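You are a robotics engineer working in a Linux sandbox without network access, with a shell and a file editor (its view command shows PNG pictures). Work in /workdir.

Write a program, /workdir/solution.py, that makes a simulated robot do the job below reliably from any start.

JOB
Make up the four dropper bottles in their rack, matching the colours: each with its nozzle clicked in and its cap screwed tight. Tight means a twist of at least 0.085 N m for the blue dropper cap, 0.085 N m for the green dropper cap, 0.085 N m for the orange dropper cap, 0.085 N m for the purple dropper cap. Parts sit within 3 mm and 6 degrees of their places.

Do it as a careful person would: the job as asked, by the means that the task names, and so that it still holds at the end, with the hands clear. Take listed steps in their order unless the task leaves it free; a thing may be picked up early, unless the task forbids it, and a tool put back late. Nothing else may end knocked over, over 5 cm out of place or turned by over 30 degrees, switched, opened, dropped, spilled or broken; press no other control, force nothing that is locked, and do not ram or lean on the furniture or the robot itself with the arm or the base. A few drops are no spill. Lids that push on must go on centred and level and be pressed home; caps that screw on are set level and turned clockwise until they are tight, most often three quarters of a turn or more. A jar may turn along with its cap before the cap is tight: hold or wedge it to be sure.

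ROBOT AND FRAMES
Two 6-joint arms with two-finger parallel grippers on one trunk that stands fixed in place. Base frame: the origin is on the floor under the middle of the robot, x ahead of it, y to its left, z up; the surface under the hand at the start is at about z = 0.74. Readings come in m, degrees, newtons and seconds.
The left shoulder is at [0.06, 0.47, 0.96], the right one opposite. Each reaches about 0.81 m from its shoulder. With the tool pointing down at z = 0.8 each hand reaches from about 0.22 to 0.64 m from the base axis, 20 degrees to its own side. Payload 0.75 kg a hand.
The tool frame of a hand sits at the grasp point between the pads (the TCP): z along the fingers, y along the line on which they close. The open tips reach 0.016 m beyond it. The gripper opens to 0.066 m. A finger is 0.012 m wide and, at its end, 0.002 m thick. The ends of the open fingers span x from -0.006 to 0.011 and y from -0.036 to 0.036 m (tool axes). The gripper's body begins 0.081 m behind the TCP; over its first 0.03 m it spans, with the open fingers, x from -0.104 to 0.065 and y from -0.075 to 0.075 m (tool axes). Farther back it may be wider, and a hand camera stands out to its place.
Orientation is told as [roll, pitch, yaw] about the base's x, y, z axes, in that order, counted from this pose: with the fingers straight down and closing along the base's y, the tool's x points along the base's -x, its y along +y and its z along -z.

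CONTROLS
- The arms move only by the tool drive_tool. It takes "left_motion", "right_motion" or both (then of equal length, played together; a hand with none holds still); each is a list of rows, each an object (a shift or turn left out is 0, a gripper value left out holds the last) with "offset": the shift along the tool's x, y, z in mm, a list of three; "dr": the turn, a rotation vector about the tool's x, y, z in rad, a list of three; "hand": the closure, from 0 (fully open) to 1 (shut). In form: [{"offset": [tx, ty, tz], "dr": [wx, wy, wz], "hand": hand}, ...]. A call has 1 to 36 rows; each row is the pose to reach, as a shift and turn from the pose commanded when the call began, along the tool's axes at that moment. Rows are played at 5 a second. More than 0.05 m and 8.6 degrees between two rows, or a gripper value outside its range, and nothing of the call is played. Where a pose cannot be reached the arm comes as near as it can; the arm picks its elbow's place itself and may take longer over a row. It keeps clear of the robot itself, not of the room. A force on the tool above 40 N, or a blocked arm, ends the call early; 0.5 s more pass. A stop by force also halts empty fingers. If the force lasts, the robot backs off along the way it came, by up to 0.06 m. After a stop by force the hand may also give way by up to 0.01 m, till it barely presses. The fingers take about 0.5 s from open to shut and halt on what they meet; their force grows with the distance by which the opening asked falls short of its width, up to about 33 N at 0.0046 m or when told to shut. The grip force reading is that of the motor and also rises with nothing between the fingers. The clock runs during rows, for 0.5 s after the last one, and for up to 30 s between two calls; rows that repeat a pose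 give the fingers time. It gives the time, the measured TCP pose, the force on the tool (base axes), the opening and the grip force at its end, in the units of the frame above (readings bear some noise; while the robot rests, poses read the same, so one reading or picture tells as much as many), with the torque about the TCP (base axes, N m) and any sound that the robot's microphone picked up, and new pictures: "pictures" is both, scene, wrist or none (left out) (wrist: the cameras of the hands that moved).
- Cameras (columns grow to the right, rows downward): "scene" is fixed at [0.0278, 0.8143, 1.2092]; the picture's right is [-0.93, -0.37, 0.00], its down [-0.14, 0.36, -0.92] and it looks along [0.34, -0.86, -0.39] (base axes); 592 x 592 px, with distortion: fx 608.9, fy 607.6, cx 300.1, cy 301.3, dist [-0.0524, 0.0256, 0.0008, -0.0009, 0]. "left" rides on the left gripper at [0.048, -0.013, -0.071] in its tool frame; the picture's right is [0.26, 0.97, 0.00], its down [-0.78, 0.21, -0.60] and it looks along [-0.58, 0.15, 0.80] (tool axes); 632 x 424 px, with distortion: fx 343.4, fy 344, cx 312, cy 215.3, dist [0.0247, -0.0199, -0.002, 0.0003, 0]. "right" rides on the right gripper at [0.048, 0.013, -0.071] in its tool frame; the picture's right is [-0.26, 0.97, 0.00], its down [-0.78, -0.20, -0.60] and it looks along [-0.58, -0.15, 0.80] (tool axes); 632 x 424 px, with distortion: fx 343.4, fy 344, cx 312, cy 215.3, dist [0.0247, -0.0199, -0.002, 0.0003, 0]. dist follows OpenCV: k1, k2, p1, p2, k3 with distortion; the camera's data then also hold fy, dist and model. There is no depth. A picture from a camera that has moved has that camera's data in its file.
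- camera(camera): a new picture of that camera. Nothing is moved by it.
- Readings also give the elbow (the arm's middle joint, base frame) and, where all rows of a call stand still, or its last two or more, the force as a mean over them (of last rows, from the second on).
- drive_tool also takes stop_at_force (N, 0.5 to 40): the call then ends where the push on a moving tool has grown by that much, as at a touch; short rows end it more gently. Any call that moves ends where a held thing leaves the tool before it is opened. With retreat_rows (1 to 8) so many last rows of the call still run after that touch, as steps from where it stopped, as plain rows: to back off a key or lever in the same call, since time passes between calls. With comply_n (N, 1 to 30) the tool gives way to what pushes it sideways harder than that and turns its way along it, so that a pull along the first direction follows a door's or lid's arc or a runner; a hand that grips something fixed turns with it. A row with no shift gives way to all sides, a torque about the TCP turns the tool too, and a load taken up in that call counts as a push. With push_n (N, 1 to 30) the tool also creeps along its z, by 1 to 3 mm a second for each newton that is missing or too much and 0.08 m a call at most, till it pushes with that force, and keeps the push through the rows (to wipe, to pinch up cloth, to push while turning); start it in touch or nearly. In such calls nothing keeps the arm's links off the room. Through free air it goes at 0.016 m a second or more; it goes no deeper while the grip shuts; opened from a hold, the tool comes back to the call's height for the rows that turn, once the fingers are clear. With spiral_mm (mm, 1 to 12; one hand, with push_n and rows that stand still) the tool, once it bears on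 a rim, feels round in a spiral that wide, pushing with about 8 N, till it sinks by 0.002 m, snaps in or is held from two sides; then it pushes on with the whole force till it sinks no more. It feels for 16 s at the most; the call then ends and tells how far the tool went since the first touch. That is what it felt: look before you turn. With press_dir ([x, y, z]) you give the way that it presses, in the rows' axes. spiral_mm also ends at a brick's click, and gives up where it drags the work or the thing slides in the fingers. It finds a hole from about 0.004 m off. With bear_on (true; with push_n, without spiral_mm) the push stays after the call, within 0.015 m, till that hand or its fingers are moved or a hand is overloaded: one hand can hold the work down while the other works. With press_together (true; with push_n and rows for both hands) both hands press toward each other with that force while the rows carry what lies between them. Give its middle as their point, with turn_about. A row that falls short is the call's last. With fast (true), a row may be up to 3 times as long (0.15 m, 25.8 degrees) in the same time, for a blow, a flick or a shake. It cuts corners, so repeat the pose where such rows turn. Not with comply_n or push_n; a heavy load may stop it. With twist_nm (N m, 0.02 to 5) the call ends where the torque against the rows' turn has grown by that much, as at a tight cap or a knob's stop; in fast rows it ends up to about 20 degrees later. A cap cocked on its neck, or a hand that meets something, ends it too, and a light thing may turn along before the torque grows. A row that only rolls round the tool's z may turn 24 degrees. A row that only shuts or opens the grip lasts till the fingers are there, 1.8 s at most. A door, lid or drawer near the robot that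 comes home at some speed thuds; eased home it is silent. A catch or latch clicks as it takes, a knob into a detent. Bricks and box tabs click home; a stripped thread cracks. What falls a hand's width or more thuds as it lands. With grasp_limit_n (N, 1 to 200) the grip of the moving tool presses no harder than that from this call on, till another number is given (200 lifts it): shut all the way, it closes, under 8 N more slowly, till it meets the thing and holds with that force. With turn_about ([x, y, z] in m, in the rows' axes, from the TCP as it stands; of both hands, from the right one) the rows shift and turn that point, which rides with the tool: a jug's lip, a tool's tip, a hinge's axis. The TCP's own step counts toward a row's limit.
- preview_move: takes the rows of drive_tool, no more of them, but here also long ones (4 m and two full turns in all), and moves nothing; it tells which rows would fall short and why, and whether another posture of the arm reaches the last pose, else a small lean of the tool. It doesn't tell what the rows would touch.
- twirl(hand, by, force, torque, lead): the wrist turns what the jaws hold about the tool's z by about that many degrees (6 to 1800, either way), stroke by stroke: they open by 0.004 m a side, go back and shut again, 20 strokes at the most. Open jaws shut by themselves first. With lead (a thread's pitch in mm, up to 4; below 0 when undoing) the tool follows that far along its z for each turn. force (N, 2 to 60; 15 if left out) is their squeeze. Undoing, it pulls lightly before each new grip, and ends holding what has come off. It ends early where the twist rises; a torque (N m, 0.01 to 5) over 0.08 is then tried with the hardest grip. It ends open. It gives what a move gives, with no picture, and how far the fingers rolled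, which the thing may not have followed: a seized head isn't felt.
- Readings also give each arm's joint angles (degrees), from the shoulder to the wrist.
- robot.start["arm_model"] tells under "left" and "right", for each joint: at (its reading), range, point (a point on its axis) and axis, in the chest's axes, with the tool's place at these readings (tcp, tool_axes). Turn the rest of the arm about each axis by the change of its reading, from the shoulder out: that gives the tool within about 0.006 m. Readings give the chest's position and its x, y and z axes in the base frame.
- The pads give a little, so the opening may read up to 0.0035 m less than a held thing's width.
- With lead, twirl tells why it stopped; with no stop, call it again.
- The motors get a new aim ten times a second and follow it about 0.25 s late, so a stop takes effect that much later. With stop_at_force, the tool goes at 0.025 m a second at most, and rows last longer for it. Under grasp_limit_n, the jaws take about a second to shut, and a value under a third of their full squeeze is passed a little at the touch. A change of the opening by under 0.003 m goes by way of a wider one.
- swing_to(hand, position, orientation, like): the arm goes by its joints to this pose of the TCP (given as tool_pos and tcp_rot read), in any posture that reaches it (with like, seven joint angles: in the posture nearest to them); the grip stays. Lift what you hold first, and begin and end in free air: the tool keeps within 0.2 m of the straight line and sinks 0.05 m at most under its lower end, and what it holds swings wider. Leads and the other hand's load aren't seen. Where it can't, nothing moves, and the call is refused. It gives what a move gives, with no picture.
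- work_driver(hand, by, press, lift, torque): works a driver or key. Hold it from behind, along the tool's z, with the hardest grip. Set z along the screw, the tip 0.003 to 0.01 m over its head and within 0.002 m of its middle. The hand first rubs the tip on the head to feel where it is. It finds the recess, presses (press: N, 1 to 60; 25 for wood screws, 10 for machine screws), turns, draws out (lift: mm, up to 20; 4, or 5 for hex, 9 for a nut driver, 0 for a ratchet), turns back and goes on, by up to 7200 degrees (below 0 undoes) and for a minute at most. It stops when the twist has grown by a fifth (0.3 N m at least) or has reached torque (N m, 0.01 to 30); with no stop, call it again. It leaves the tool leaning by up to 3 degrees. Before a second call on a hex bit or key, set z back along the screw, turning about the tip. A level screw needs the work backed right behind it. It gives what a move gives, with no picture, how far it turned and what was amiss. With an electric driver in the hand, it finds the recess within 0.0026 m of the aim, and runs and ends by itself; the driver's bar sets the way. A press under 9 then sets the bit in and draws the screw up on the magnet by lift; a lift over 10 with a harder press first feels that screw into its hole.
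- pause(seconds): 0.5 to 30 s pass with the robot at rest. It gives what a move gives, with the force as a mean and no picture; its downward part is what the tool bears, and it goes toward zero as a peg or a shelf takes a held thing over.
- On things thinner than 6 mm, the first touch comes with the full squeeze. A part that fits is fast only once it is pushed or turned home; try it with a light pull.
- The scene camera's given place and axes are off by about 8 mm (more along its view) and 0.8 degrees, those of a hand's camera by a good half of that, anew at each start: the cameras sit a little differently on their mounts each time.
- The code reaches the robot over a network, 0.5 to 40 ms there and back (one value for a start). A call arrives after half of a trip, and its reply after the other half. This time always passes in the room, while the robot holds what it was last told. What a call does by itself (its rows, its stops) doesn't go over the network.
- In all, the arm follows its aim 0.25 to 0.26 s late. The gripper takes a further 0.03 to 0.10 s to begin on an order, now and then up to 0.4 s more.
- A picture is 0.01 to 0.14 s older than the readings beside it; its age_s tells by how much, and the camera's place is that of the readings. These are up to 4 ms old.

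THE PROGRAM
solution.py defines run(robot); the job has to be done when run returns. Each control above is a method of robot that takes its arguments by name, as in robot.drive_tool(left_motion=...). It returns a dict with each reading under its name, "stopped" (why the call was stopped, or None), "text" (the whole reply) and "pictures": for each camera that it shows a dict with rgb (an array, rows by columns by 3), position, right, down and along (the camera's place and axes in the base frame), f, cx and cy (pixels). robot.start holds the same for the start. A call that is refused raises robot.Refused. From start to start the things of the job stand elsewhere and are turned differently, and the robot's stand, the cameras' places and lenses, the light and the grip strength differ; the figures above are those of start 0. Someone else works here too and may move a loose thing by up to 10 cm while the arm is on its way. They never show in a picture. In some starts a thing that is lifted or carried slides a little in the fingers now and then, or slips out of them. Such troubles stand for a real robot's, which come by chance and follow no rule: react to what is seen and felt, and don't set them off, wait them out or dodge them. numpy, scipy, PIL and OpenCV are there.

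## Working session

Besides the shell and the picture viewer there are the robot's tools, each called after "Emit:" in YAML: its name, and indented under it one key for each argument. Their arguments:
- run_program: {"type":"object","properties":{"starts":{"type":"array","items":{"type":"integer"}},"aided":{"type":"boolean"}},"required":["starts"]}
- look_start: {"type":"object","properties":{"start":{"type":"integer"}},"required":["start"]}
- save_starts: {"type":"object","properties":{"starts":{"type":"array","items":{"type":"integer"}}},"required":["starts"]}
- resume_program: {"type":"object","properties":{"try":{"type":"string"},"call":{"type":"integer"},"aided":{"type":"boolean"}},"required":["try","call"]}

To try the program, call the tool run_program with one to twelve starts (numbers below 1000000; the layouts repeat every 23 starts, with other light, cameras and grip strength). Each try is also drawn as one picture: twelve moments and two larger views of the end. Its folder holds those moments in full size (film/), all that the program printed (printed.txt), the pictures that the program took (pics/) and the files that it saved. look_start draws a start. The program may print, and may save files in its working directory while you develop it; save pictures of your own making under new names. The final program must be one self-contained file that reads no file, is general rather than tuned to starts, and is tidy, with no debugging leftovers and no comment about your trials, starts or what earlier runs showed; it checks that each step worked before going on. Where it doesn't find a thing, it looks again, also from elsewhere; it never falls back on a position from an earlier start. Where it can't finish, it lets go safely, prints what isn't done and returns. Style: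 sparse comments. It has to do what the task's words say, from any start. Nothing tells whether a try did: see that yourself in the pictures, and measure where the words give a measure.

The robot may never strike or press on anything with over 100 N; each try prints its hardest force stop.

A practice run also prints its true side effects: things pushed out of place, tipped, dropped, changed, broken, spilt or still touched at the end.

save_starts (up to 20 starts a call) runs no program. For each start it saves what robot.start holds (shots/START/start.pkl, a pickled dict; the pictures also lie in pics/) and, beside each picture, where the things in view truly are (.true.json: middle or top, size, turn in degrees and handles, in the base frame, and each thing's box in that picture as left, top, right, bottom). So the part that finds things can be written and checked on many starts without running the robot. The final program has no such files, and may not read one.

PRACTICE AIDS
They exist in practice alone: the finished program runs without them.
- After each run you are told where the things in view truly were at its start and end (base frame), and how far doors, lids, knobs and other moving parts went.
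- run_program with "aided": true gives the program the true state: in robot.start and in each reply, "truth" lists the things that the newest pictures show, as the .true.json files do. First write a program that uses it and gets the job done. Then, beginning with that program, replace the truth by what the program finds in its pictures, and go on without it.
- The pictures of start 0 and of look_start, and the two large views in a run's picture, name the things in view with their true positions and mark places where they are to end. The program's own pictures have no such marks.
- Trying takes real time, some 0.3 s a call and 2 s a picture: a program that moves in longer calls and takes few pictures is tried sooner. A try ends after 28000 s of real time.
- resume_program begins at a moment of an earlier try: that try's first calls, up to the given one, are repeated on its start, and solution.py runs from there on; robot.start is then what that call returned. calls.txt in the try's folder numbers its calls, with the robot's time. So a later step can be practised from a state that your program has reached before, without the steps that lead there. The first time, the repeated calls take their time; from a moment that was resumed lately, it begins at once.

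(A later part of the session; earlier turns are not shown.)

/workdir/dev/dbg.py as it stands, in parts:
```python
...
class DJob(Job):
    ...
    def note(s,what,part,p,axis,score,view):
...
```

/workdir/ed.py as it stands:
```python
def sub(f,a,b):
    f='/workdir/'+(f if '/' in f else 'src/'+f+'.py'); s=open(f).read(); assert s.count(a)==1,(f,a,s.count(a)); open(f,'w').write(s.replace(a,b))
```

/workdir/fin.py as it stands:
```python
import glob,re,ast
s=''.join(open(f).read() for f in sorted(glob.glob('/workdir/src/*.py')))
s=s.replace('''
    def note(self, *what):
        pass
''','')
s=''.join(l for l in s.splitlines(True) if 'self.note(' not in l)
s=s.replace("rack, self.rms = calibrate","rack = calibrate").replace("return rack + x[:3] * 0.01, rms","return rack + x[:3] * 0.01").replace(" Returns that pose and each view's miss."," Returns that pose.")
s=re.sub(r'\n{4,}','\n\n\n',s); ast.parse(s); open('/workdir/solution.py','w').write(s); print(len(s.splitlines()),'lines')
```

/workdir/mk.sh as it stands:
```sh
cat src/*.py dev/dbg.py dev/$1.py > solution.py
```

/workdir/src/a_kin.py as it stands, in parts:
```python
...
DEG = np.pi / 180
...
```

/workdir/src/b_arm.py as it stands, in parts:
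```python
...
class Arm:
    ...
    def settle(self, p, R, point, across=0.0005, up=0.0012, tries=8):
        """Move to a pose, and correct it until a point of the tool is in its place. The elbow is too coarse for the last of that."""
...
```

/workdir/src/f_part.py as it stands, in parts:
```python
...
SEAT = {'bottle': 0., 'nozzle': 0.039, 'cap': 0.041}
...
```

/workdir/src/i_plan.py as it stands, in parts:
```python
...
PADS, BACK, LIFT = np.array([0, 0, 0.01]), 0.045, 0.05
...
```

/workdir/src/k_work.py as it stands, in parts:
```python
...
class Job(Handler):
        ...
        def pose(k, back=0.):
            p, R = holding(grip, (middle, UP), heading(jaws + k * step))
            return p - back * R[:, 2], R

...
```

```bash
cd /workdir && R=$(ls -d runs/053*) && cat $R/out.txt
```

```text
1 gripped green bottle  0.0  r loc [0.4 0.  4.7] lean 90/-0 w 28.7 F -0
=== off (0, 0, -3)
5 join green bottle [339.2 101.5 850.4] 0.52 err [-2.8 -2.5  1.4] t1 y-66 r loc [-1.6  1.2  5.3] lean 91/-1 w 28.7 F -0
11 rel 132 bot y-66 t1 T 0.00 load 0.04 w 21.2 28.7 cap-pad [2.3 2.8 2.5] cap [342. 104. 891.] dq [-0.1 -1.1 -0.4 -0.  -0.3  0.5] dt 0.9
12 rel 125 bot y-66 t1 T -0.14 load 0.12 w 21.2 28.7 cap-pad [2.  2.8 3.5] cap [342. 104. 892.] dq [-0.1 -1.1 -0.4 -0.1 -0.2  0.7] dt 1.1
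13 rel 116 bot y-66 t1 T -0.06 load 0.07 w 21.2 28.7 cap-pad [2.  2.9 3.5] cap [342. 104. 892.] dq [-0.2 -1.1 -0.4 -0.1 -0.2  0.5] dt 0.9
14 rel 108 bot y-66 t1 T -0.05 load 0.06 w 21.2 28.7 cap-pad [1.9 2.8 3.4] cap [342. 104. 892.] dq [-0.2 -1.1 -0.3 -0.1 -0.2  0.5] dt 0.9
15 rel 100 bot y-66 t1 T -0.04 load 0.05 w 21.2 28.7 cap-pad [1.9 2.8 3.4] cap [342. 104. 892.] dq [-0.2 -1.  -0.4 -0.1 -0.1  0.4] dt 0.9
16 rel 93 bot y-66 t1 T -0.09 load 0.12 w 21.2 28.7 cap-pad [2.9 2.8 3.4] cap [343. 104. 892.] dq [-0.1 -1.1 -0.4 -0.2 -0.2  1. ] dt 1.1
17 rel 84 bot y-66 t1 T -0.08 load 0.08 w 21.2 28.7 cap-pad [2.9 2.8 3.3] cap [343. 104. 892.] dq [-0.1 -1.1 -0.4 -0.2 -0.2  0.6] dt 1.0
18 rel 76 bot y-66 t1 T -0.03 load 0.05 w 21.2 28.7 cap-pad [2.6 2.8 3.5] cap [343. 104. 892.] dq [-0.2 -1.  -0.5 -0.1 -0.1  0.5] dt 0.9
19 rel 69 bot y-66 t1 T -0.03 load 0.05 w 21.2 28.7 cap-pad [2.1 2.9 2.6] cap [343. 104. 891.] dq [-0.2 -1.1 -0.4 -0.2  0.   0.5] dt 0.9
20 rel 61 bot y-66 t1 T -0.10 load 0.08 w 21.2 28.7 cap-pad [2.  3.1 2.7] cap [343. 104. 891.] dq [-0.2 -1.  -0.5 -0.1  0.2  0.5] dt 0.9
21 rel 53 bot y-66 t1 T -0.12 load 0.11 w 21.2 28.7 cap-pad [2.6 2.6 2.5] cap [344. 103. 891.] dq [-0.2 -1.1 -0.4 -0.2  0.2  0.7] dt 0.9
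22 rel 45 bot y-66 t1 T -0.16 load 0.15 w 21.2 28.7 cap-pad [2.6 2.5 2.5] cap [344. 103. 891.] dq [-0.2 -1.  -0.5 -0.1  0.3  1. ] dt 1.1
28 rel 43 bot y-66 t0 T -0.15 load 0.15 w 20.6 28.7 cap-pad [4.5 2.5 2.8] cap [344. 104. 892.] dq [-0.1 -1.  -0.4  0.1 -0.2  0.9] dt 1.1
29 rel 37 bot y-66 t0 T -0.27 load 0.23 w 20.6 28.7 cap-pad [3.9 2.5 2.8] cap [344. 104. 892.] dq [-0.1 -1.  -0.4  0.  -0.1  1.3] dt 0.9
30 rel 35 bot y-66 t0 T -0.18 load 0.19 w 20.6 28.7 cap-pad [5.3 1.4 2.9] cap [346. 103. 892.] dq [-0.2 -1.  -0.5  0.   0.   1.3] dt 0.9
tight True
=== off (0, 0, -3)
36 join green bottle [341.4 101.3 851.3] 0.53 err [-2.6 -2.7  0.3] t0 y-66 r loc [-0.8  1.   5.4] lean 92/-1 w 28.7 F -0
43 rel 35 bot y-66 t1 T -0.16 load 0.17 w 20.7 28.7 cap-pad [2.7 2.6 2.2] cap [344. 104. 892.] dq [-0.1 -1.1 -0.3 -0.1 -0.1  1.2] dt 1.4
44 rel 35 bot y-66 t1 T -0.16 load 0.15 w 20.7 28.7 cap-pad [2.7 2.5 2. ] cap [344. 104. 892.] dq [-0.2 -1.1 -0.2  0.1 -0.3  0.9] dt 1.2
45 rel 35 bot y-66 t1 T -0.25 load 0.24 w 20.8 28.7 cap-pad [3.9 2.5 2.1] cap [345. 104. 892.] dq [-0.1 -1.  -0.4 -0.  -0.1  1.5] dt 1.0
46 rel 35 bot y-66 t1 T -0.14 load 0.13 w 21.0 28.7 cap-pad [5.  0.8 1.9] cap [347. 103. 892.] dq [-0.2 -1.  -0.4 -0.1 -0.1  0.8] dt 0.9
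47 rel 35 bot y-66 t1 T -0.01 load 0.02 w 20.4 28.7 cap-pad [ 6.5 -0.6  2.1] cap [349. 102. 892.] dq [-0.3 -1.  -0.4 -0.1 -0.1  0.3] dt 0.9
48 rel 35 bot y-66 t0 T -0.10 load 0.09 w 19.7 28.7 cap-pad [ 6.1 -3.   2.2] cap [349. 101. 892.] dq [-0.4 -1.  -0.4 -0.1 -0.3  0.5] dt 1.1
48 EDGE -6.2 [-0.6  0.8  0. ]
53 rel 35 bot y-65 t1 T -0.13 load 0.14 w 21.0 28.7 cap-pad [-0.2  3.5  2.7] cap [342. 104. 892.] dq [-0.1 -1.  -0.5  0.   0.1  1. ] dt 1.2
54 rel 35 bot y-65 t1 T -0.12 load 0.16 w 20.9 28.7 cap-pad [-0.1  3.7  2.6] cap [342. 104. 892.] dq [-0.1 -1.  -0.4  0.1  0.   1.3] dt 1.1
55 rel 35 bot y-66 t1 T -0.30 load 0.28 w 21.0 28.7 cap-pad [0.  3.8 2.6] cap [342. 104. 892.] dq [-0.  -1.  -0.4  0.1 -0.   1.8] dt 0.9
56 rel 35 bot y-66 t1 T -0.19 load 0.21 w 21.1 28.7 cap-pad [0.3 3.9 2.5] cap [342. 104. 892.] dq [ 0.  -1.  -0.5 -0.   0.   1.5] dt 0.9
tight True
=== off (3.5, 0, 0)
62 join green bottle [340.2 102.1 851.4] 0.45 err [-2.8 -2.9  0.4] t1 y-66 r loc [-0.4  1.   5.7] lean 91/-1 w 28.7 F 0
69 rel 35 bot y-66 t1 T -0.08 load 0.11 w 20.3 28.7 cap-pad [6.7 2.1 5.3] cap [344. 104. 892.] dq [ 0.2 -1.  -0.5 -0.1  0.1  1. ] dt 1.1
70 rel 35 bot y-66 t1 T 0.03 load 0.01 w 19.7 28.7 cap-pad [7.4 0.8 5.3] cap [345. 103. 892.] dq [ 0.1 -1.  -0.5  0.1  0.1  0.3] dt 1.2
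70 EDGE -2.8 [-0.9  0.3  0. ]
75 rel 35 bot y-66 t0 T -0.16 load 0.14 w 20.8 28.7 cap-pad [3.5 2.3 6.1] cap [344. 104. 892.] dq [-0.1 -1.1 -0.3  0.1  0.1  0.8] dt 1.1
76 rel 35 bot y-66 t0 T -0.17 load 0.18 w 20.8 28.7 cap-pad [2.4 3.3 6. ] cap [343. 105. 892.] dq [-0.  -1.  -0.4  0.1  0.2  1.3] dt 1.1
77 rel 35 bot y-66 t1 T -0.17 load 0.16 w 20.9 28.7 cap-pad [4.1 2.2 5.9] cap [344. 104. 892.] dq [-0.  -1.1 -0.3  0.2  0.   1. ] dt 1.4
78 rel 35 bot y-66 t1 T -0.16 load 0.15 w 20.6 28.7 cap-pad [4.7 0.4 6. ] cap [345. 103. 892.] dq [-0.1 -1.  -0.5  0.1  0.1  1. ] dt 0.9
79 rel 35 bot y-67 t1 T -0.24 load 0.21 w 20.5 28.7 cap-pad [6.1 0.2 5.7] cap [347. 103. 892.] dq [-0.1 -1.1 -0.3  0.  -0.1  1.2] dt 0.9
tight True
=== off (-7, 0, 0)
85 join green bottle [341.3 101.7 851.7] 0.57 err [-2.7 -2.3 -0.3] t1 y-66 r loc [-0.4  1.2  5.7] lean 91/-1 w 28.7 F 0
90 rel 35 bot y-66 t1 T -0.20 load 0.17 w 20.9 28.7 cap-pad [-5.9  4.2  5.6] cap [344. 104. 892.] dq [ 0.2 -1.1 -0.4  0.1  0.   1. ] dt 1.6
91 rel 35 bot y-66 t1 T -0.19 load 0.21 w 20.9 28.7 cap-pad [-6.   6.1  5.6] cap [343. 105. 892.] dq [ 0.3 -1.1 -0.4  0.1  0.   1.5] dt 0.9
92 rel 35 bot y-66 t1 T -0.07 load 0.07 w 20.1 28.7 cap-pad [-7.4  7.9  5.5] cap [341. 106. 892.] dq [ 0.4 -1.2 -0.3  0.2  0.   0.5] dt 0.9
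92 EDGE 3.9 [-0.9  0.5  0. ]
97 rel 35 bot y-66 t1 T -0.18 load 0.19 w 21.0 28.7 cap-pad [-5.9  4.1  7. ] cap [341. 106. 893.] dq [ 0.  -1.  -0.5  0.3  0.   1.3] dt 1.1
98 rel 35 bot y-66 t1 T -0.21 load 0.20 w 21.0 28.7 cap-pad [-5.1  5.   6.6] cap [341. 106. 893.] dq [ 0.2 -1.  -0.4  0.2 -0.   1.3] dt 1.1
99 rel 35 bot y-66 t1 T -0.32 load 0.30 w 21.0 28.7 cap-pad [-5.6  6.6  6.6] cap [340. 107. 893.] dq [ 0.3 -1.  -0.5  0.2  0.1  1.9] dt 1.1
100 rel 35 bot y-66 t1 T -0.12 load 0.14 w 20.3 28.7 cap-pad [-6.1  9.   6.6] cap [339. 108. 893.] dq [ 0.4 -1.  -0.5  0.2  0.3  1.1] dt 0.9
tight True
calls 103 pics 4 clock 1622 real 270 cpu 1
```

```bash
cd /workdir && python - <<'E'
from ed import sub
sub('k_work', '''        (p, R), roll, loads = arm.pose(), np.eye(6)[5] * 8 * DEG, [0.] * 3
        apart = lambda: bottle.pose()[0] + SEAT['cap'] * bottle.pose()[1] - arm.pose()[0]
        for _ in range(9):
            start, girth, before = arm.target, arm.width, apart()
''', '''        cap = lambda: bottle.pose()[0] + SEAT['cap'] * bottle.pose()[1]
        offset, R, roll, loads = arm.pose()[0] - cap(), arm.pose()[1], np.eye(6)[5] * 8 * DEG, [0.] * 3
        for _ in range(9):
            start, girth, before = arm.target, arm.width, cap() - arm.pose()[0]
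''')
sub('k_work', '''                    self.note('edge', bottle, along @ (apart() - before), along, 0, None)
                    p = p + 0.0025 * along * np.sign(along @ (apart() - before))
''', '''                    self.note('edge', bottle, along @ (cap() - arm.pose()[0] - before), along, 0, None)
                    offset += 0.0025 * along * np.sign(along @ (cap() - arm.pose()[0] - before))
''')
sub('k_work', "arm.settle(p, R, PADS, 0.0009, 0.001, 6)\n            if np.median", "arm.settle(cap() + offset, R, PADS, 0.0009, 0.001, 6)\n            if np.median")
E
echo "[(4,0,0),(4,0,-3),(-8,0,0),(2,2,0)]" > par.txt; sh mk.sh r1
```

```text
(no output)
```

Emit:
resume_program:
  try: "048_start6121"
  call: 1386
  aided: true

```text
start 6121: the program ran to its end; ended at 1610 s after 94 calls; force stops 0; side effects: drop bottle green is still touched; picture: runs/054_start6121/film.png
truly, at the start (base frame, m): dropper rack middle [0.567, 0.083, 0.751], turned -62.0 degrees; blue dropper bottle middle [0.449, 0.2, 0.774], turned 176.0 degrees; green dropper bottle middle [0.356, 0.044, 0.774], turned 169.0 degrees; orange dropper bottle middle [0.653, 0.407, 0.774], turned 121.0 degrees; purple dropper bottle middle [0.429, 0.435, 0.778], turned 151.0 degrees; blue dropper nozzle middle [0.522, -0.331, 0.752], turned -97.0 degrees; blue dropper cap middle [0.394, -0.175, 0.758], turned 158.0 degrees; green dropper nozzle middle [0.461, -0.374, 0.752], turned 129.0 degrees; green dropper cap middle [0.51, -0.388, 0.758], turned -90.0 degrees; orange dropper nozzle middle [0.457, -0.241, 0.756], turned -101.0 degrees; orange dropper cap middle [0.43, 0.086, 0.758], turned -24.0 degrees; purple dropper nozzle middle [0.654, -0.209, 0.752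], turned 138.0 degrees; purple dropper cap middle [0.606, -0.18, 0.762], turned -94.0 degrees; job tray middle [0.525, -0.223, 0.748], turned -90.0 degrees
truly, at the end (base frame, m): dropper rack middle [0.567, 0.083, 0.751], turned -62.0 degrees; blue dropper bottle middle [0.529, 0.161, 0.78], turned 51.0 degrees; green dropper bottle middle [0.332, 0.11, 0.852], turned -65.0 degrees; orange dropper bottle middle [0.583, 0.059, 0.78], turned -58.0 degrees; purple dropper bottle middle [0.609, 0.008, 0.78], turned -25.0 degrees; blue dropper cap middle [0.529, 0.161, 0.822], turned 123.0 degrees; green dropper cap middle [0.331, 0.112, 0.892], turned -29.0 degrees; orange dropper cap middle [0.583, 0.059, 0.821], turned 98.0 degrees; purple dropper cap middle [0.609, 0.008, 0.82], turned -114.0 degrees; job tray middle [0.489, 0.384, 0.746], turned -99.0 degrees; job tray middle [0.525, -0.223, 0.748], turned -90.0 degrees; leaflet middle [0.773, 0.114, 0.873], turned -93.0 degrees
```

```bash
cd /workdir && R=$(ls -d runs/054*) && cut -c1-125 $R/out.txt
```

```text
1 gripped green bottle  0.0  r loc [0.4 0.  4.7] lean 90/-0 w 28.7 F -0
=== off (4, 0, 0)
5 join green bottle [339.2 101.5 850.4] 0.52 err [-2.8 -2.5  1.4] t1 y-66 r loc [-1.6  1.2  5.3] lean 91/-1 w 28.7 F -0
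12 rel 133 bot y-66 t1 T -0.12 load 0.10 w 20.3 28.7 cap-pad [5.7 2.4 5.9] cap [342. 104. 891.] dq [-0.1 -1.1 -0.4 -0.  -0.2 
13 rel 124 bot y-66 t1 T -0.02 load 0.04 w 20.3 28.7 cap-pad [5.6 1.8 5.8] cap [342. 104. 891.] dq [-0.1 -1.1 -0.4 -0.1 -0.3 
14 rel 116 bot y-66 t1 T -0.07 load 0.06 w 20.3 28.7 cap-pad [5.1 1.5 6.7] cap [342. 104. 892.] dq [-0.2 -1.1 -0.4 -0.2 -0.3 
15 rel 108 bot y-66 t1 T -0.06 load 0.06 w 20.3 28.7 cap-pad [5.5 1.2 6.7] cap [343. 104. 892.] dq [-0.2 -1.1 -0.4 -0.3 -0.3 
16 rel 101 bot y-66 t1 T -0.07 load 0.08 w 20.3 28.7 cap-pad [4.9 0.1 5.5] cap [343. 103. 891.] dq [-0.3 -1.  -0.4 -0.3 -0.2 
17 rel 93 bot y-66 t1 T -0.05 load 0.10 w 20.4 28.7 cap-pad [ 4.4 -0.1  5.5] cap [343. 103. 891.] dq [-0.4 -1.  -0.4 -0.3 -0.
18 rel 85 bot y-66 t1 T -0.08 load 0.10 w 20.4 28.7 cap-pad [ 3.9 -0.6  5.6] cap [343. 103. 891.] dq [-0.4 -1.1 -0.4 -0.3 -0.
19 rel 77 bot y-66 t1 T -0.06 load 0.08 w 20.4 28.7 cap-pad [ 3.7 -0.9  5.8] cap [343. 103. 891.] dq [-0.4 -1.1 -0.4 -0.4 -0.
20 rel 69 bot y-66 t1 T -0.10 load 0.09 w 20.4 28.7 cap-pad [ 3.1 -0.9  5.9] cap [343. 103. 891.] dq [-0.5 -1.  -0.6 -0.4  0.
21 rel 61 bot y-66 t1 T -0.05 load 0.06 w 20.4 28.7 cap-pad [ 2.8 -1.   6.1] cap [343. 103. 891.] dq [-0.5 -1.  -0.6 -0.4  0.
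22 rel 53 bot y-66 t1 T -0.10 load 0.13 w 20.4 28.7 cap-pad [ 2.6 -1.2  6.1] cap [343. 103. 891.] dq [-0.5 -1.  -0.6 -0.4  0.
23 rel 46 bot y-66 t1 T -0.20 load 0.20 w 20.4 28.7 cap-pad [ 2.2 -0.1  5.8] cap [343. 104. 891.] dq [-0.6 -1.  -0.5 -0.3  0.
30 rel 42 bot y-66 t1 T -0.24 load 0.19 w 20.9 28.7 cap-pad [5.2 2.2 5.2] cap [343. 103. 891.] dq [-0.2 -1.1 -0.4 -0.1 -0.1  
31 rel 41 bot y-66 t1 T -0.10 load 0.13 w 20.3 28.7 cap-pad [6.  1.9 5.2] cap [344. 103. 891.] dq [-0.2 -1.  -0.4 -0.1 -0.1  
tight True
=== off (4, 0, -3)
37 join green bottle [340.9 101.3 851.1] 0.47 err [-2.1 -2.7  0.1] t1 y-66 r loc [-0.6  0.7  5.3] lean 90/-1 w 28.7 F -2
43 rel 41 bot y-66 t2 T -0.14 load 0.15 w 20.4 28.7 cap-pad [7.8 1.8 1.5] cap [344. 102. 891.] dq [-0.1 -1.  -0.5 -0.2  0.1  
44 rel 41 bot y-66 t2 T -0.01 load 0.04 w 19.4 28.7 cap-pad [9.  0.9 2.4] cap [345. 102. 892.] dq [-0.1 -1.1 -0.4 -0.1 -0.4  
44 EDGE -2.9 [-0.9  0.3  0. ]
49 rel 41 bot y-66 t3 T -0.13 load 0.14 w 21.0 28.7 cap-pad [2.6 2.8 2.1] cap [343. 102. 891.] dq [ 0.1 -1.1 -0.4 -0.   0.1  
50 rel 35 bot y-66 t3 T -0.17 load 0.17 w 21.0 28.7 cap-pad [2.7 2.7 2.1] cap [343. 102. 891.] dq [ 0.1 -1.1 -0.4  0.   0.   
51 rel 35 bot y-66 t2 T -0.21 load 0.20 w 21.0 28.7 cap-pad [4.  2.  3.2] cap [344. 102. 892.] dq [ 0.1 -1.  -0.5  0.   0.   
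52 rel 35 bot y-66 t2 T -0.13 load 0.15 w 20.6 28.7 cap-pad [5.6 0.7 3.1] cap [346. 101. 892.] dq [ 0.  -1.  -0.5 -0.1  0.   
tight True
=== off (-8, 0, 0)
58 join green bottle [341.2 101.1 851.4] 0.47 err [-2.8 -2.9  0.4] t2 y-66 r loc [-0.6  0.9  5. ] lean 89/-1 w 28.7 F 2
65 rel 35 bot y-66 t3 T -0.15 load 0.12 w 20.5 28.7 cap-pad [-7.4  4.3  4.3] cap [341. 103. 892.] dq [ 0.1 -1.  -0.5 -0.   0.
66 rel 35 bot y-66 t3 T -0.20 load 0.19 w 20.7 28.7 cap-pad [-8.2  6.1  4.2] cap [340. 104. 892.] dq [ 0.  -1.  -0.3  0.2  0.
   ! 67 drive_tool stopped in row 2 (left hand): the held thing left the tool; the commanded pose is now the measured one Non
FAULT the left arm stopped: stopped in row 2 (left hand): the held thing left the tool; the commanded pose is now the measure
=== off (2, 2, 0)
74 join green bottle [331.1 106.4 850.5] 0.59 err [-1.9 -2.6 -0.5] t3 y-64 r loc [0.1 0.6 5.5] lean 94/-0 w 28.7 F -1
80 rel 35 bot y-64 t4 T -0.13 load 0.16 w 20.6 28.7 cap-pad [2.9 2.2 5. ] cap [331. 112. 892.] dq [-0.1 -0.9 -0.5  0.   0.1  
81 rel 35 bot y-64 t4 T -0.14 load 0.17 w 20.6 28.7 cap-pad [4.1 2.3 5. ] cap [332. 112. 892.] dq [-0.1 -0.9 -0.4  0.1  0.1  
82 rel 35 bot y-65 t3 T -0.04 load 0.04 w 20.5 28.7 cap-pad [5.6 1.1 5. ] cap [334. 111. 892.] dq [-0.2 -0.9 -0.4  0.2  0.1  
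83 rel 35 bot y-65 t3 T -0.11 load 0.11 w 20.3 28.7 cap-pad [6.7 0.7 4.8] cap [335. 111. 892.] dq [-0.2 -0.9 -0.4  0.2 -0.1  
83 EDGE -3.5 [-0.8  0.6 -0. ]
88 rel 35 bot y-65 t2 T -0.11 load 0.14 w 20.8 28.7 cap-pad [-0.   3.3  4.8] cap [334. 110. 892.] dq [ 0.1 -1.  -0.4  0.1 -0.
89 rel 36 bot y-65 t3 T -0.23 load 0.21 w 21.0 28.7 cap-pad [-1.2  4.6  4.6] cap [333. 111. 892.] dq [ 0.1 -1.  -0.4  0.1  0.
90 rel 36 bot y-65 t3 T -0.20 load 0.20 w 21.0 28.7 cap-pad [-3.2  5.   4.5] cap [331. 111. 892.] dq [ 0.1 -1.  -0.4  0.1  0.
91 rel 35 bot y-64 t3 T -0.11 load 0.12 w 20.9 28.7 cap-pad [-2.7  6.5  4.3] cap [331. 112. 892.] dq [ 0.2 -0.9 -0.4  0.1  0.
tight True
calls 94 pics 4 clock 1610 real 247 cpu 1
```

```bash
cd /workdir && python fin.py && cp solution.py old/final_b.py && grep -n "def twist" -A30 solution.py && python -m pyflakes solution.py 2>&1 | head; grep -n "note(\|open(\|pickle" solution.py
```

```text
1882 lines
1788:    def twist(self, arm, bottle):
1789-        """Roll the hand clockwise until the cap resists enough. Beyond that the pads slip, which spares the thread."""
1790-        cap = lambda: bottle.pose()[0] + SEAT['cap'] * bottle.pose()[1]
1791-        offset, R, roll, loads = arm.pose()[0] - cap(), arm.pose()[1], np.eye(6)[5] * 8 * DEG, [0.] * 3
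1792-        for _ in range(9):
1793-            start, girth, before = arm.target, arm.width, cap() - arm.pose()[0]
1794-            for k in range(1, 13):
1795-                arm.follow([start + k * roll])
1796-                self.check_grip(arm, bottle)
1797-                self.check_grip(bottle.arm, bottle)
1798-                loads.append((ROLL_STIFFNESS * (arm.aim - arm.q)[5] - arm.torque @ arm.pose()[1][:, 2]) / 2)
1799-                if np.median(loads[-4:]) > TIGHT and min(loads[-4:]) > 0.7 * TIGHT or np.mean(loads[-2:]) > PLENTY:
1800-                    bottle.tight = True
1801-                    return
1802-                if arm.width < girth - 0.0006:  # The cap has rolled to the edge of the pads: grip farther that way.
1803-                    along = arm.pose()[1][:, 0]
1804-                    offset += 0.0025 * along * np.sign(along @ (cap() - arm.pose()[0] - before))
1805-                    break
1806-            arm.relax()
1807-            arm.grip(0.032)
1808-            arm.settle(cap() + offset, R, PADS, 0.0009, 0.001, 6)
1809-            if np.median(loads[-12:]) > 0.7 * TIGHT:
1810-                bottle.arm.grip(0)
1811-            arm.grip(0, 200 if np.median(loads[-12:]) > 0.7 * TIGHT else SQUEEZE['cap'])
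1812-        raise Fault('the %s does not get tight' % bottle.top.name)
1813-
1814-    def fetch(self, part, direct=True):
1815-        """One carry of a part, to its place or to somewhere on the way; or else of a part that hems it in."""
1816-        if part.lost:
1817-            self.find(part)
1818-        near = [other for other in self.world.standing() if not other.placed and not other.lost and 0 < norm(other.p - part.p) < 0.09]
python3.13: No module named pyflakes
```

Emit:
run_program:
  starts: [7003,8018,9008,10021,11012,12002]

```text
start 7003: the program ran to its end; ended at 1247 s after 1100 calls; force stops 0; side effects: none; picture: runs/055_start7003/film.png
truly, at the start (base frame, m): dropper rack middle [0.436, 0.087, 0.751], turned -95.0 degrees; blue dropper bottle middle [0.47, 0.245, 0.774], turned -167.0 degrees; green dropper bottle middle [0.291, 0.374, 0.774], turned 114.0 degrees; orange dropper bottle middle [0.283, 0.259, 0.774], turned 111.0 degrees; purple dropper bottle middle [0.536, 0.252, 0.774], turned -165.0 degrees; blue dropper nozzle middle [0.518, 0.076, 0.752], turned 19.0 degrees; blue dropper cap middle [0.273, -0.029, 0.758], turned -122.0 degrees; green dropper nozzle middle [0.424, -0.044, 0.746], turned 3.0 degrees; green dropper cap middle [0.339, -0.022, 0.758], turned 59.0 degrees; orange dropper nozzle middle [0.293, 0.098, 0.752], turned -81.0 degrees; orange dropper cap middle [0.266, -0.273, 0.758], turned 82.0 degrees; purple dropper nozzle middle [0.291, -0.074, 0.752], turned -73.0 degrees; purple dropper cap middle [0.336, -0.216, 0.762], turned 90.0 degrees; job tray middle [0.434, 0.399, 0.746], turned -88.0 degrees; leaflet middle [0.693, 0.086, 0.873], turned -89.0 degrees; job tray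 middle [0.425, -0.173, 0.748], turned -90.0 degrees
truly, at the end (base frame, m): dropper rack middle [0.436, 0.088, 0.751], turned -95.0 degrees; blue dropper bottle middle [0.446, 0.175, 0.78], turned 128.0 degrees; green dropper bottle middle [0.441, 0.117, 0.78], turned -13.0 degrees; orange dropper bottle middle [0.435, 0.059, 0.78], turned 14.0 degrees; purple dropper bottle middle [0.43, 0.002, 0.78], turned 48.0 degrees; blue dropper cap middle [0.446, 0.175, 0.821], turned -97.0 degrees; green dropper cap middle [0.441, 0.117, 0.821], turned -135.0 degrees; orange dropper cap middle [0.435, 0.059, 0.82], turned 123.0 degrees; purple dropper cap middle [0.43, 0.002, 0.821], turned 119.0 degrees; job tray middle [0.434, 0.399, 0.746], turned -88.0 degrees; face cloth middle [0.558, -0.658, 0.759], its own corners [[0.604, -0.759, 0.743], [0.611, -0.622, 0.746], [0.521, -0.53, 0.743], [0.481, -0.71, 0.744]], 32% lying open
All four bottles are made up.

start 8018: the program ran to its end; ended at 1274 s after 1163 calls; force stops 0; side effects: none; picture: runs/055_start8018/film.png
truly, at the start (base frame, m): dropper rack middle [0.435, 0.141, 0.751], turned 7.0 degrees; blue dropper bottle middle [0.311, 0.403, 0.774], turned -97.0 degrees; green dropper bottle middle [0.443, 0.235, 0.774], turned -78.0 degrees; orange dropper bottle middle [0.5, 0.575, 0.774], turned 34.0 degrees; purple dropper bottle middle [0.303, 0.303, 0.774], turned 143.0 degrees; blue dropper nozzle middle [0.407, -0.144, 0.756], turned -112.0 degrees; blue dropper cap middle [0.313, -0.3, 0.758], turned -24.0 degrees; green dropper nozzle middle [0.608, -0.271, 0.752], turned -146.0 degrees; orange dropper nozzle middle [0.543, -0.354, 0.752], turned 72.0 degrees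; orange dropper cap middle [0.527, -0.027, 0.758], turned -149.0 degrees; purple dropper nozzle middle [0.606, -0.234, 0.752], turned 18.0 degrees; purple dropper cap middle [0.528, 0.048, 0.758], turned -57.0 degrees; job tray middle [0.475, -0.173, 0.748], turned -90.0 degrees; job tray middle [0.474, 0.4, 0.746], turned -86.0 degrees; leaflet middle [0.724, 0.168, 0.873], turned -91.0 degrees
truly, at the end (base frame, m): dropper rack middle [0.435, 0.141, 0.751], turned 7.0 degrees; blue dropper bottle middle [0.349, 0.132, 0.78], turned 108.0 degrees; green dropper bottle middle [0.406, 0.139, 0.78], turned -146.0 degrees; orange dropper bottle middle [0.464, 0.146, 0.78], turned -52.0 degrees; purple dropper bottle middle [0.521, 0.153, 0.78], turned 51.0 degrees; blue dropper cap middle [0.349, 0.132, 0.82], turned -12.0 degrees; green dropper cap middle [0.406, 0.139, 0.82], turned 2.0 degrees; orange dropper cap middle [0.464, 0.146, 0.82], turned 99.0 degrees; purple dropper cap middle [0.521, 0.153, 0.82], turned 125.0 degrees; job tray middle [0.474, 0.4, 0.746], turned -86.0 degrees
All four bottles are made up.

start 9008: the program ran to its end; ended at 1229 s after 1107 calls; force stops 0; side effects: none; picture: runs/055_start9008/film.png
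truly, at the start (base frame, m): dropper rack middle [0.418, -0.005, 0.751], turned 147.0 degrees; blue dropper bottle middle [0.413, 0.395, 0.778], turned 92.0 degrees; green dropper bottle middle [0.335, 0.144, 0.774], turned 131.0 degrees; orange dropper bottle middle [0.338, 0.337, 0.774], turned -174.0 degrees; purple dropper bottle middle [0.454, 0.271, 0.778], turned -131.0 degrees; blue dropper nozzle middle [0.425, -0.283, 0.756], turned 101.0 degrees; blue dropper cap middle [0.598, -0.419, 0.758], turned -142.0 degrees; green dropper nozzle middle [0.569, -0.012, 0.752], turned 54.0 degrees; green dropper cap middle [0.641, -0.227, 0.758], turned 92.0 degrees; orange dropper cap middle [0.588, -0.156, 0.758], turned -52.0 degrees; purple dropper nozzle middle [0.362, -0.298, 0.752], turned 146.0 degrees; purple dropper cap middle [0.447, -0.462, 0.758], turned -58.0 degrees; job tray middle [0.475, -0.273, 0.748], turned -90.0 degrees; job tray middle [0.471, 0.327, 0.746], turned -116.0 degrees; leaflet middle [0.74, 0.026, 0.873], turned -91.0 degrees
truly, at the end (base frame, m): dropper rack middle [0.418, -0.005, 0.751], turned 147.0 degrees; blue dropper bottle middle [0.49, -0.054, 0.78], turned -6.0 degrees; green dropper bottle middle [0.442, -0.022, 0.78], turned -138.0 degrees; orange dropper bottle middle [0.392, 0.01, 0.78], turned -9.0 degrees; purple dropper bottle middle [0.344, 0.042, 0.78], turned 31.0 degrees; blue dropper cap middle [0.49, -0.054, 0.821], turned 96.0 degrees; green dropper cap middle [0.442, -0.022, 0.82], turned -72.0 degrees; orange dropper cap middle [0.392, 0.01, 0.82], turned 76.0 degrees; purple dropper cap middle [0.344, 0.042, 0.82], turned 106.0 degrees; job tray middle [0.471, 0.327, 0.746], turned -116.0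 degrees
All four bottles are made up.

start 10021: the program ran to its end; ended at 1492 s after 1341 calls; force stops 0; side effects: none; picture: runs/055_start10021/film.png
truly, at the start (base frame, m): dropper rack middle [0.501, 0.058, 0.751], turned -14.0 degrees; blue dropper bottle middle [0.324, 0.432, 0.774], turned -166.0 degrees; green dropper bottle middle [0.318, 0.32, 0.774], turned 84.0 degrees; orange dropper bottle middle [0.498, 0.265, 0.778], turned -88.0 degrees; purple dropper bottle middle [0.352, 0.172, 0.774], turned 94.0 degrees; blue dropper nozzle middle [0.386, -0.158, 0.752], turned -141.0 degrees; blue dropper cap middle [0.347, -0.114, 0.758], turned 65.0 degrees; green dropper nozzle middle [0.6, -0.227, 0.752], turned -178.0 degrees; green dropper cap middle [0.506, -0.101, 0.758], turned 47.0 degrees; orange dropper nozzle middle [0.437, -0.118, 0.752], turned 12.0 degrees; orange dropper cap middle [0.343, 0.024, 0.758], turned -57.0 degrees; purple dropper cap middle [0.577, -0.321, 0.758], turned 178.0 degrees; job tray middle [0.422, -0.295, 0.748], turned -84.0 degrees; job tray middle [0.506, 0.278, 0.746], turned -94.0 degrees
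truly, at the end (base frame, m): dropper rack middle [0.501, 0.057, 0.751], turned -14.0 degrees; blue dropper bottle middle [0.417, 0.081, 0.78], turned 74.0 degrees; green dropper bottle middle [0.474, 0.067, 0.78], turned 104.0 degrees; orange dropper bottle middle [0.53, 0.052, 0.78], turned 86.0 degrees; purple dropper bottle middle [0.585, 0.038, 0.78], turned -95.0 degrees; blue dropper cap middle [0.417, 0.081, 0.82], turned -90.0 degrees; green dropper cap middle [0.474, 0.067, 0.82], turned -143.0 degrees; orange dropper cap middle [0.53, 0.052, 0.82], turned 75.0 degrees; purple dropper cap middle [0.585, 0.038, 0.82], turned -87.0 degrees; job tray middle [0.422, -0.295, 0.748], turned -84.0 degrees
All four bottles are made up.

start 11012: the program ran to its end; ended at 1243 s after 1135 calls; force stops 0; side effects: none; picture: runs/055_start11012/film.png
truly, at the start (base frame, m): dropper rack middle [0.436, 0.094, 0.751], turned -96.0 degrees; blue dropper bottle middle [0.338, 0.082, 0.774], turned -109.0 degrees; green dropper bottle middle [0.54, 0.185, 0.774], turned 165.0 degrees; orange dropper bottle middle [0.461, 0.5, 0.778], turned 15.0 degrees; purple dropper bottle middle [0.361, 0.249, 0.774], turned -91.0 degrees; blue dropper nozzle middle [0.537, -0.042, 0.752], turned 66.0 degrees; blue dropper cap middle [0.427, -0.248, 0.762], turned -140.0 degrees; green dropper nozzle middle [0.297, -0.076, 0.752], turned -161.0 degrees; green dropper cap middle [0.304, 0.172, 0.758], turned -68.0 degrees; orange dropper nozzle middle [0.336, -0.332, 0.752], turned -142.0 degrees; purple dropper nozzle middle [0.539, 0.088, 0.752], turned -80.0 degrees; purple dropper cap middle [0.452, -0.349, 0.758], turned -61.0 degrees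; job tray middle [0.425, -0.173, 0.748], turned -90.0 degrees; leaflet middle [0.688, 0.031, 0.873], turned -90.0 degrees
truly, at the end (base frame, m): dropper rack middle [0.436, 0.094, 0.751], turned -96.0 degrees; blue dropper bottle middle [0.447, 0.18, 0.78], turned -174.0 degrees; green dropper bottle middle [0.441, 0.123, 0.78], turned 55.0 degrees; orange dropper bottle middle [0.435, 0.065, 0.78], turned -138.0 degrees; purple dropper bottle middle [0.429, 0.008, 0.78], turned -67.0 degrees; blue dropper cap middle [0.447, 0.18, 0.82], turned 61.0 degrees; green dropper cap middle [0.441, 0.123, 0.82], turned 111.0 degrees; orange dropper cap middle [0.435, 0.065, 0.82], turned -160.0 degrees; purple dropper cap middle [0.429, 0.008, 0.82], turned -106.0 degrees; job tray middle [0.459, 0.434, 0.746], turned -64.0 degrees; face cloth middle [0.558, -0.658, 0.759], its own corners [[0.604, -0.759, 0.743], [0.611, -0.622, 0.746], [0.521, -0.53, 0.743], [0.481, -0.71, 0.744]], 32% lying open
All four bottles are made up.

start 12002: the program ran to its end; ended at 1330 s after 1211 calls; force stops 0; side effects: none; picture: runs/055_start12002/film.png
truly, at the start (base frame, m): dropper rack middle [0.433, 0.029, 0.751], turned 58.0 degrees; blue dropper bottle middle [0.568, 0.386, 0.774], turned 169.0 degrees; green dropper bottle middle [0.552, 0.255, 0.774], turned 139.0 degrees; orange dropper bottle middle [0.389, 0.182, 0.774], turned -71.0 degrees; purple dropper bottle middle [0.321, 0.183, 0.774], turned 98.0 degrees; blue dropper nozzle middle [0.309, -0.083, 0.752], turned 38.0 degrees; blue dropper cap middle [0.436, -0.133, 0.758], turned -152.0 degrees; green dropper nozzle middle [0.39, -0.325, 0.756], turned -151.0 degrees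; green dropper cap middle [0.358, -0.124, 0.758], turned -101.0 degrees; orange dropper nozzle middle [0.273, -0.206, 0.752], turned -124.0 degrees; orange dropper cap middle [0.488, -0.119, 0.758], turned 101.0 degrees; purple dropper nozzle middle [0.294, -0.32, 0.752], turned 79.0 degrees; purple dropper cap middle [0.369, -0.417, 0.758], turned -74.0 degrees; job tray middle [0.425, -0.273, 0.748], turned -90.0 degrees; job tray middle [0.423, 0.333, 0.746], turned -90.0 degrees; leaflet middle [0.682, -0.045, 0.873], turned -98.0 degrees
truly, at the end (base frame, m): dropper rack middle [0.434, 0.028, 0.751], turned 58.0 degrees; blue dropper bottle middle [0.385, -0.045, 0.78], turned 62.0 degrees; green dropper bottle middle [0.417, 0.004, 0.78], turned -24.0 degrees; orange dropper bottle middle [0.447, 0.053, 0.78], turned 90.0 degrees; purple dropper bottle middle [0.479, 0.103, 0.78], turned -49.0 degrees; blue dropper cap middle [0.385, -0.045, 0.82], turned 75.0 degrees; green dropper cap middle [0.417, 0.004, 0.82], turned 70.0 degrees; orange dropper cap middle [0.447, 0.053, 0.82], turned 161.0 degrees; purple dropper cap middle [0.479, 0.103, 0.82], turned 24.0 degrees; job tray middle [0.423, 0.333, 0.746], turned -90.0 degrees
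Trying again: no clear way for the left arm.
All four bottles are made up.
```

View /workdir/runs/055_start12002/film.png

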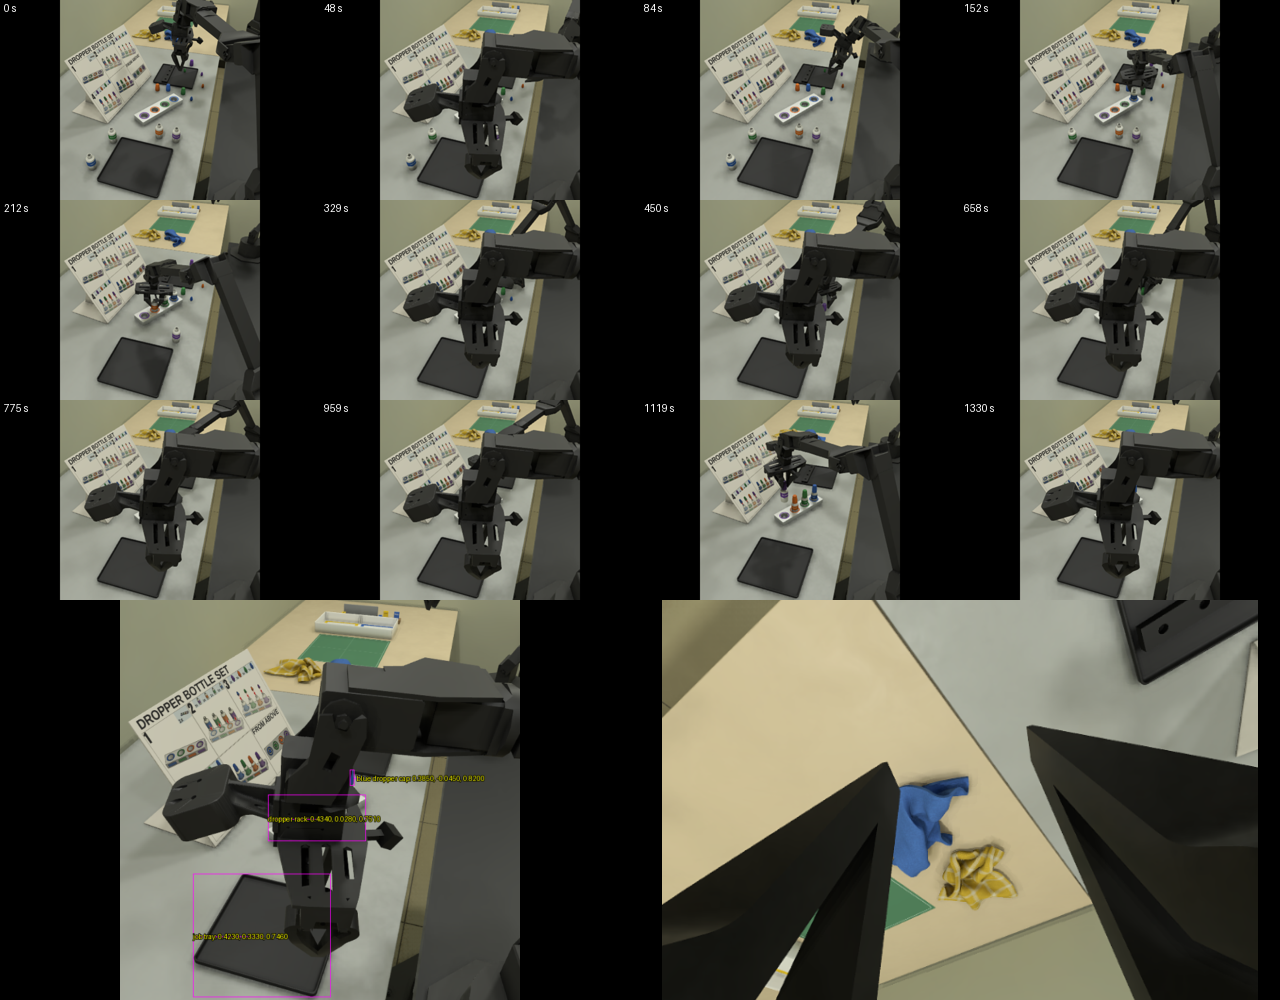

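```bash
cd /workdir && python -c "
for n in (13011,14029,15024,16014,17028,18010): print(n,n%23)"
```

```text
13011 16
14029 22
15024 5
16014 6
17028 8
18010 1
```

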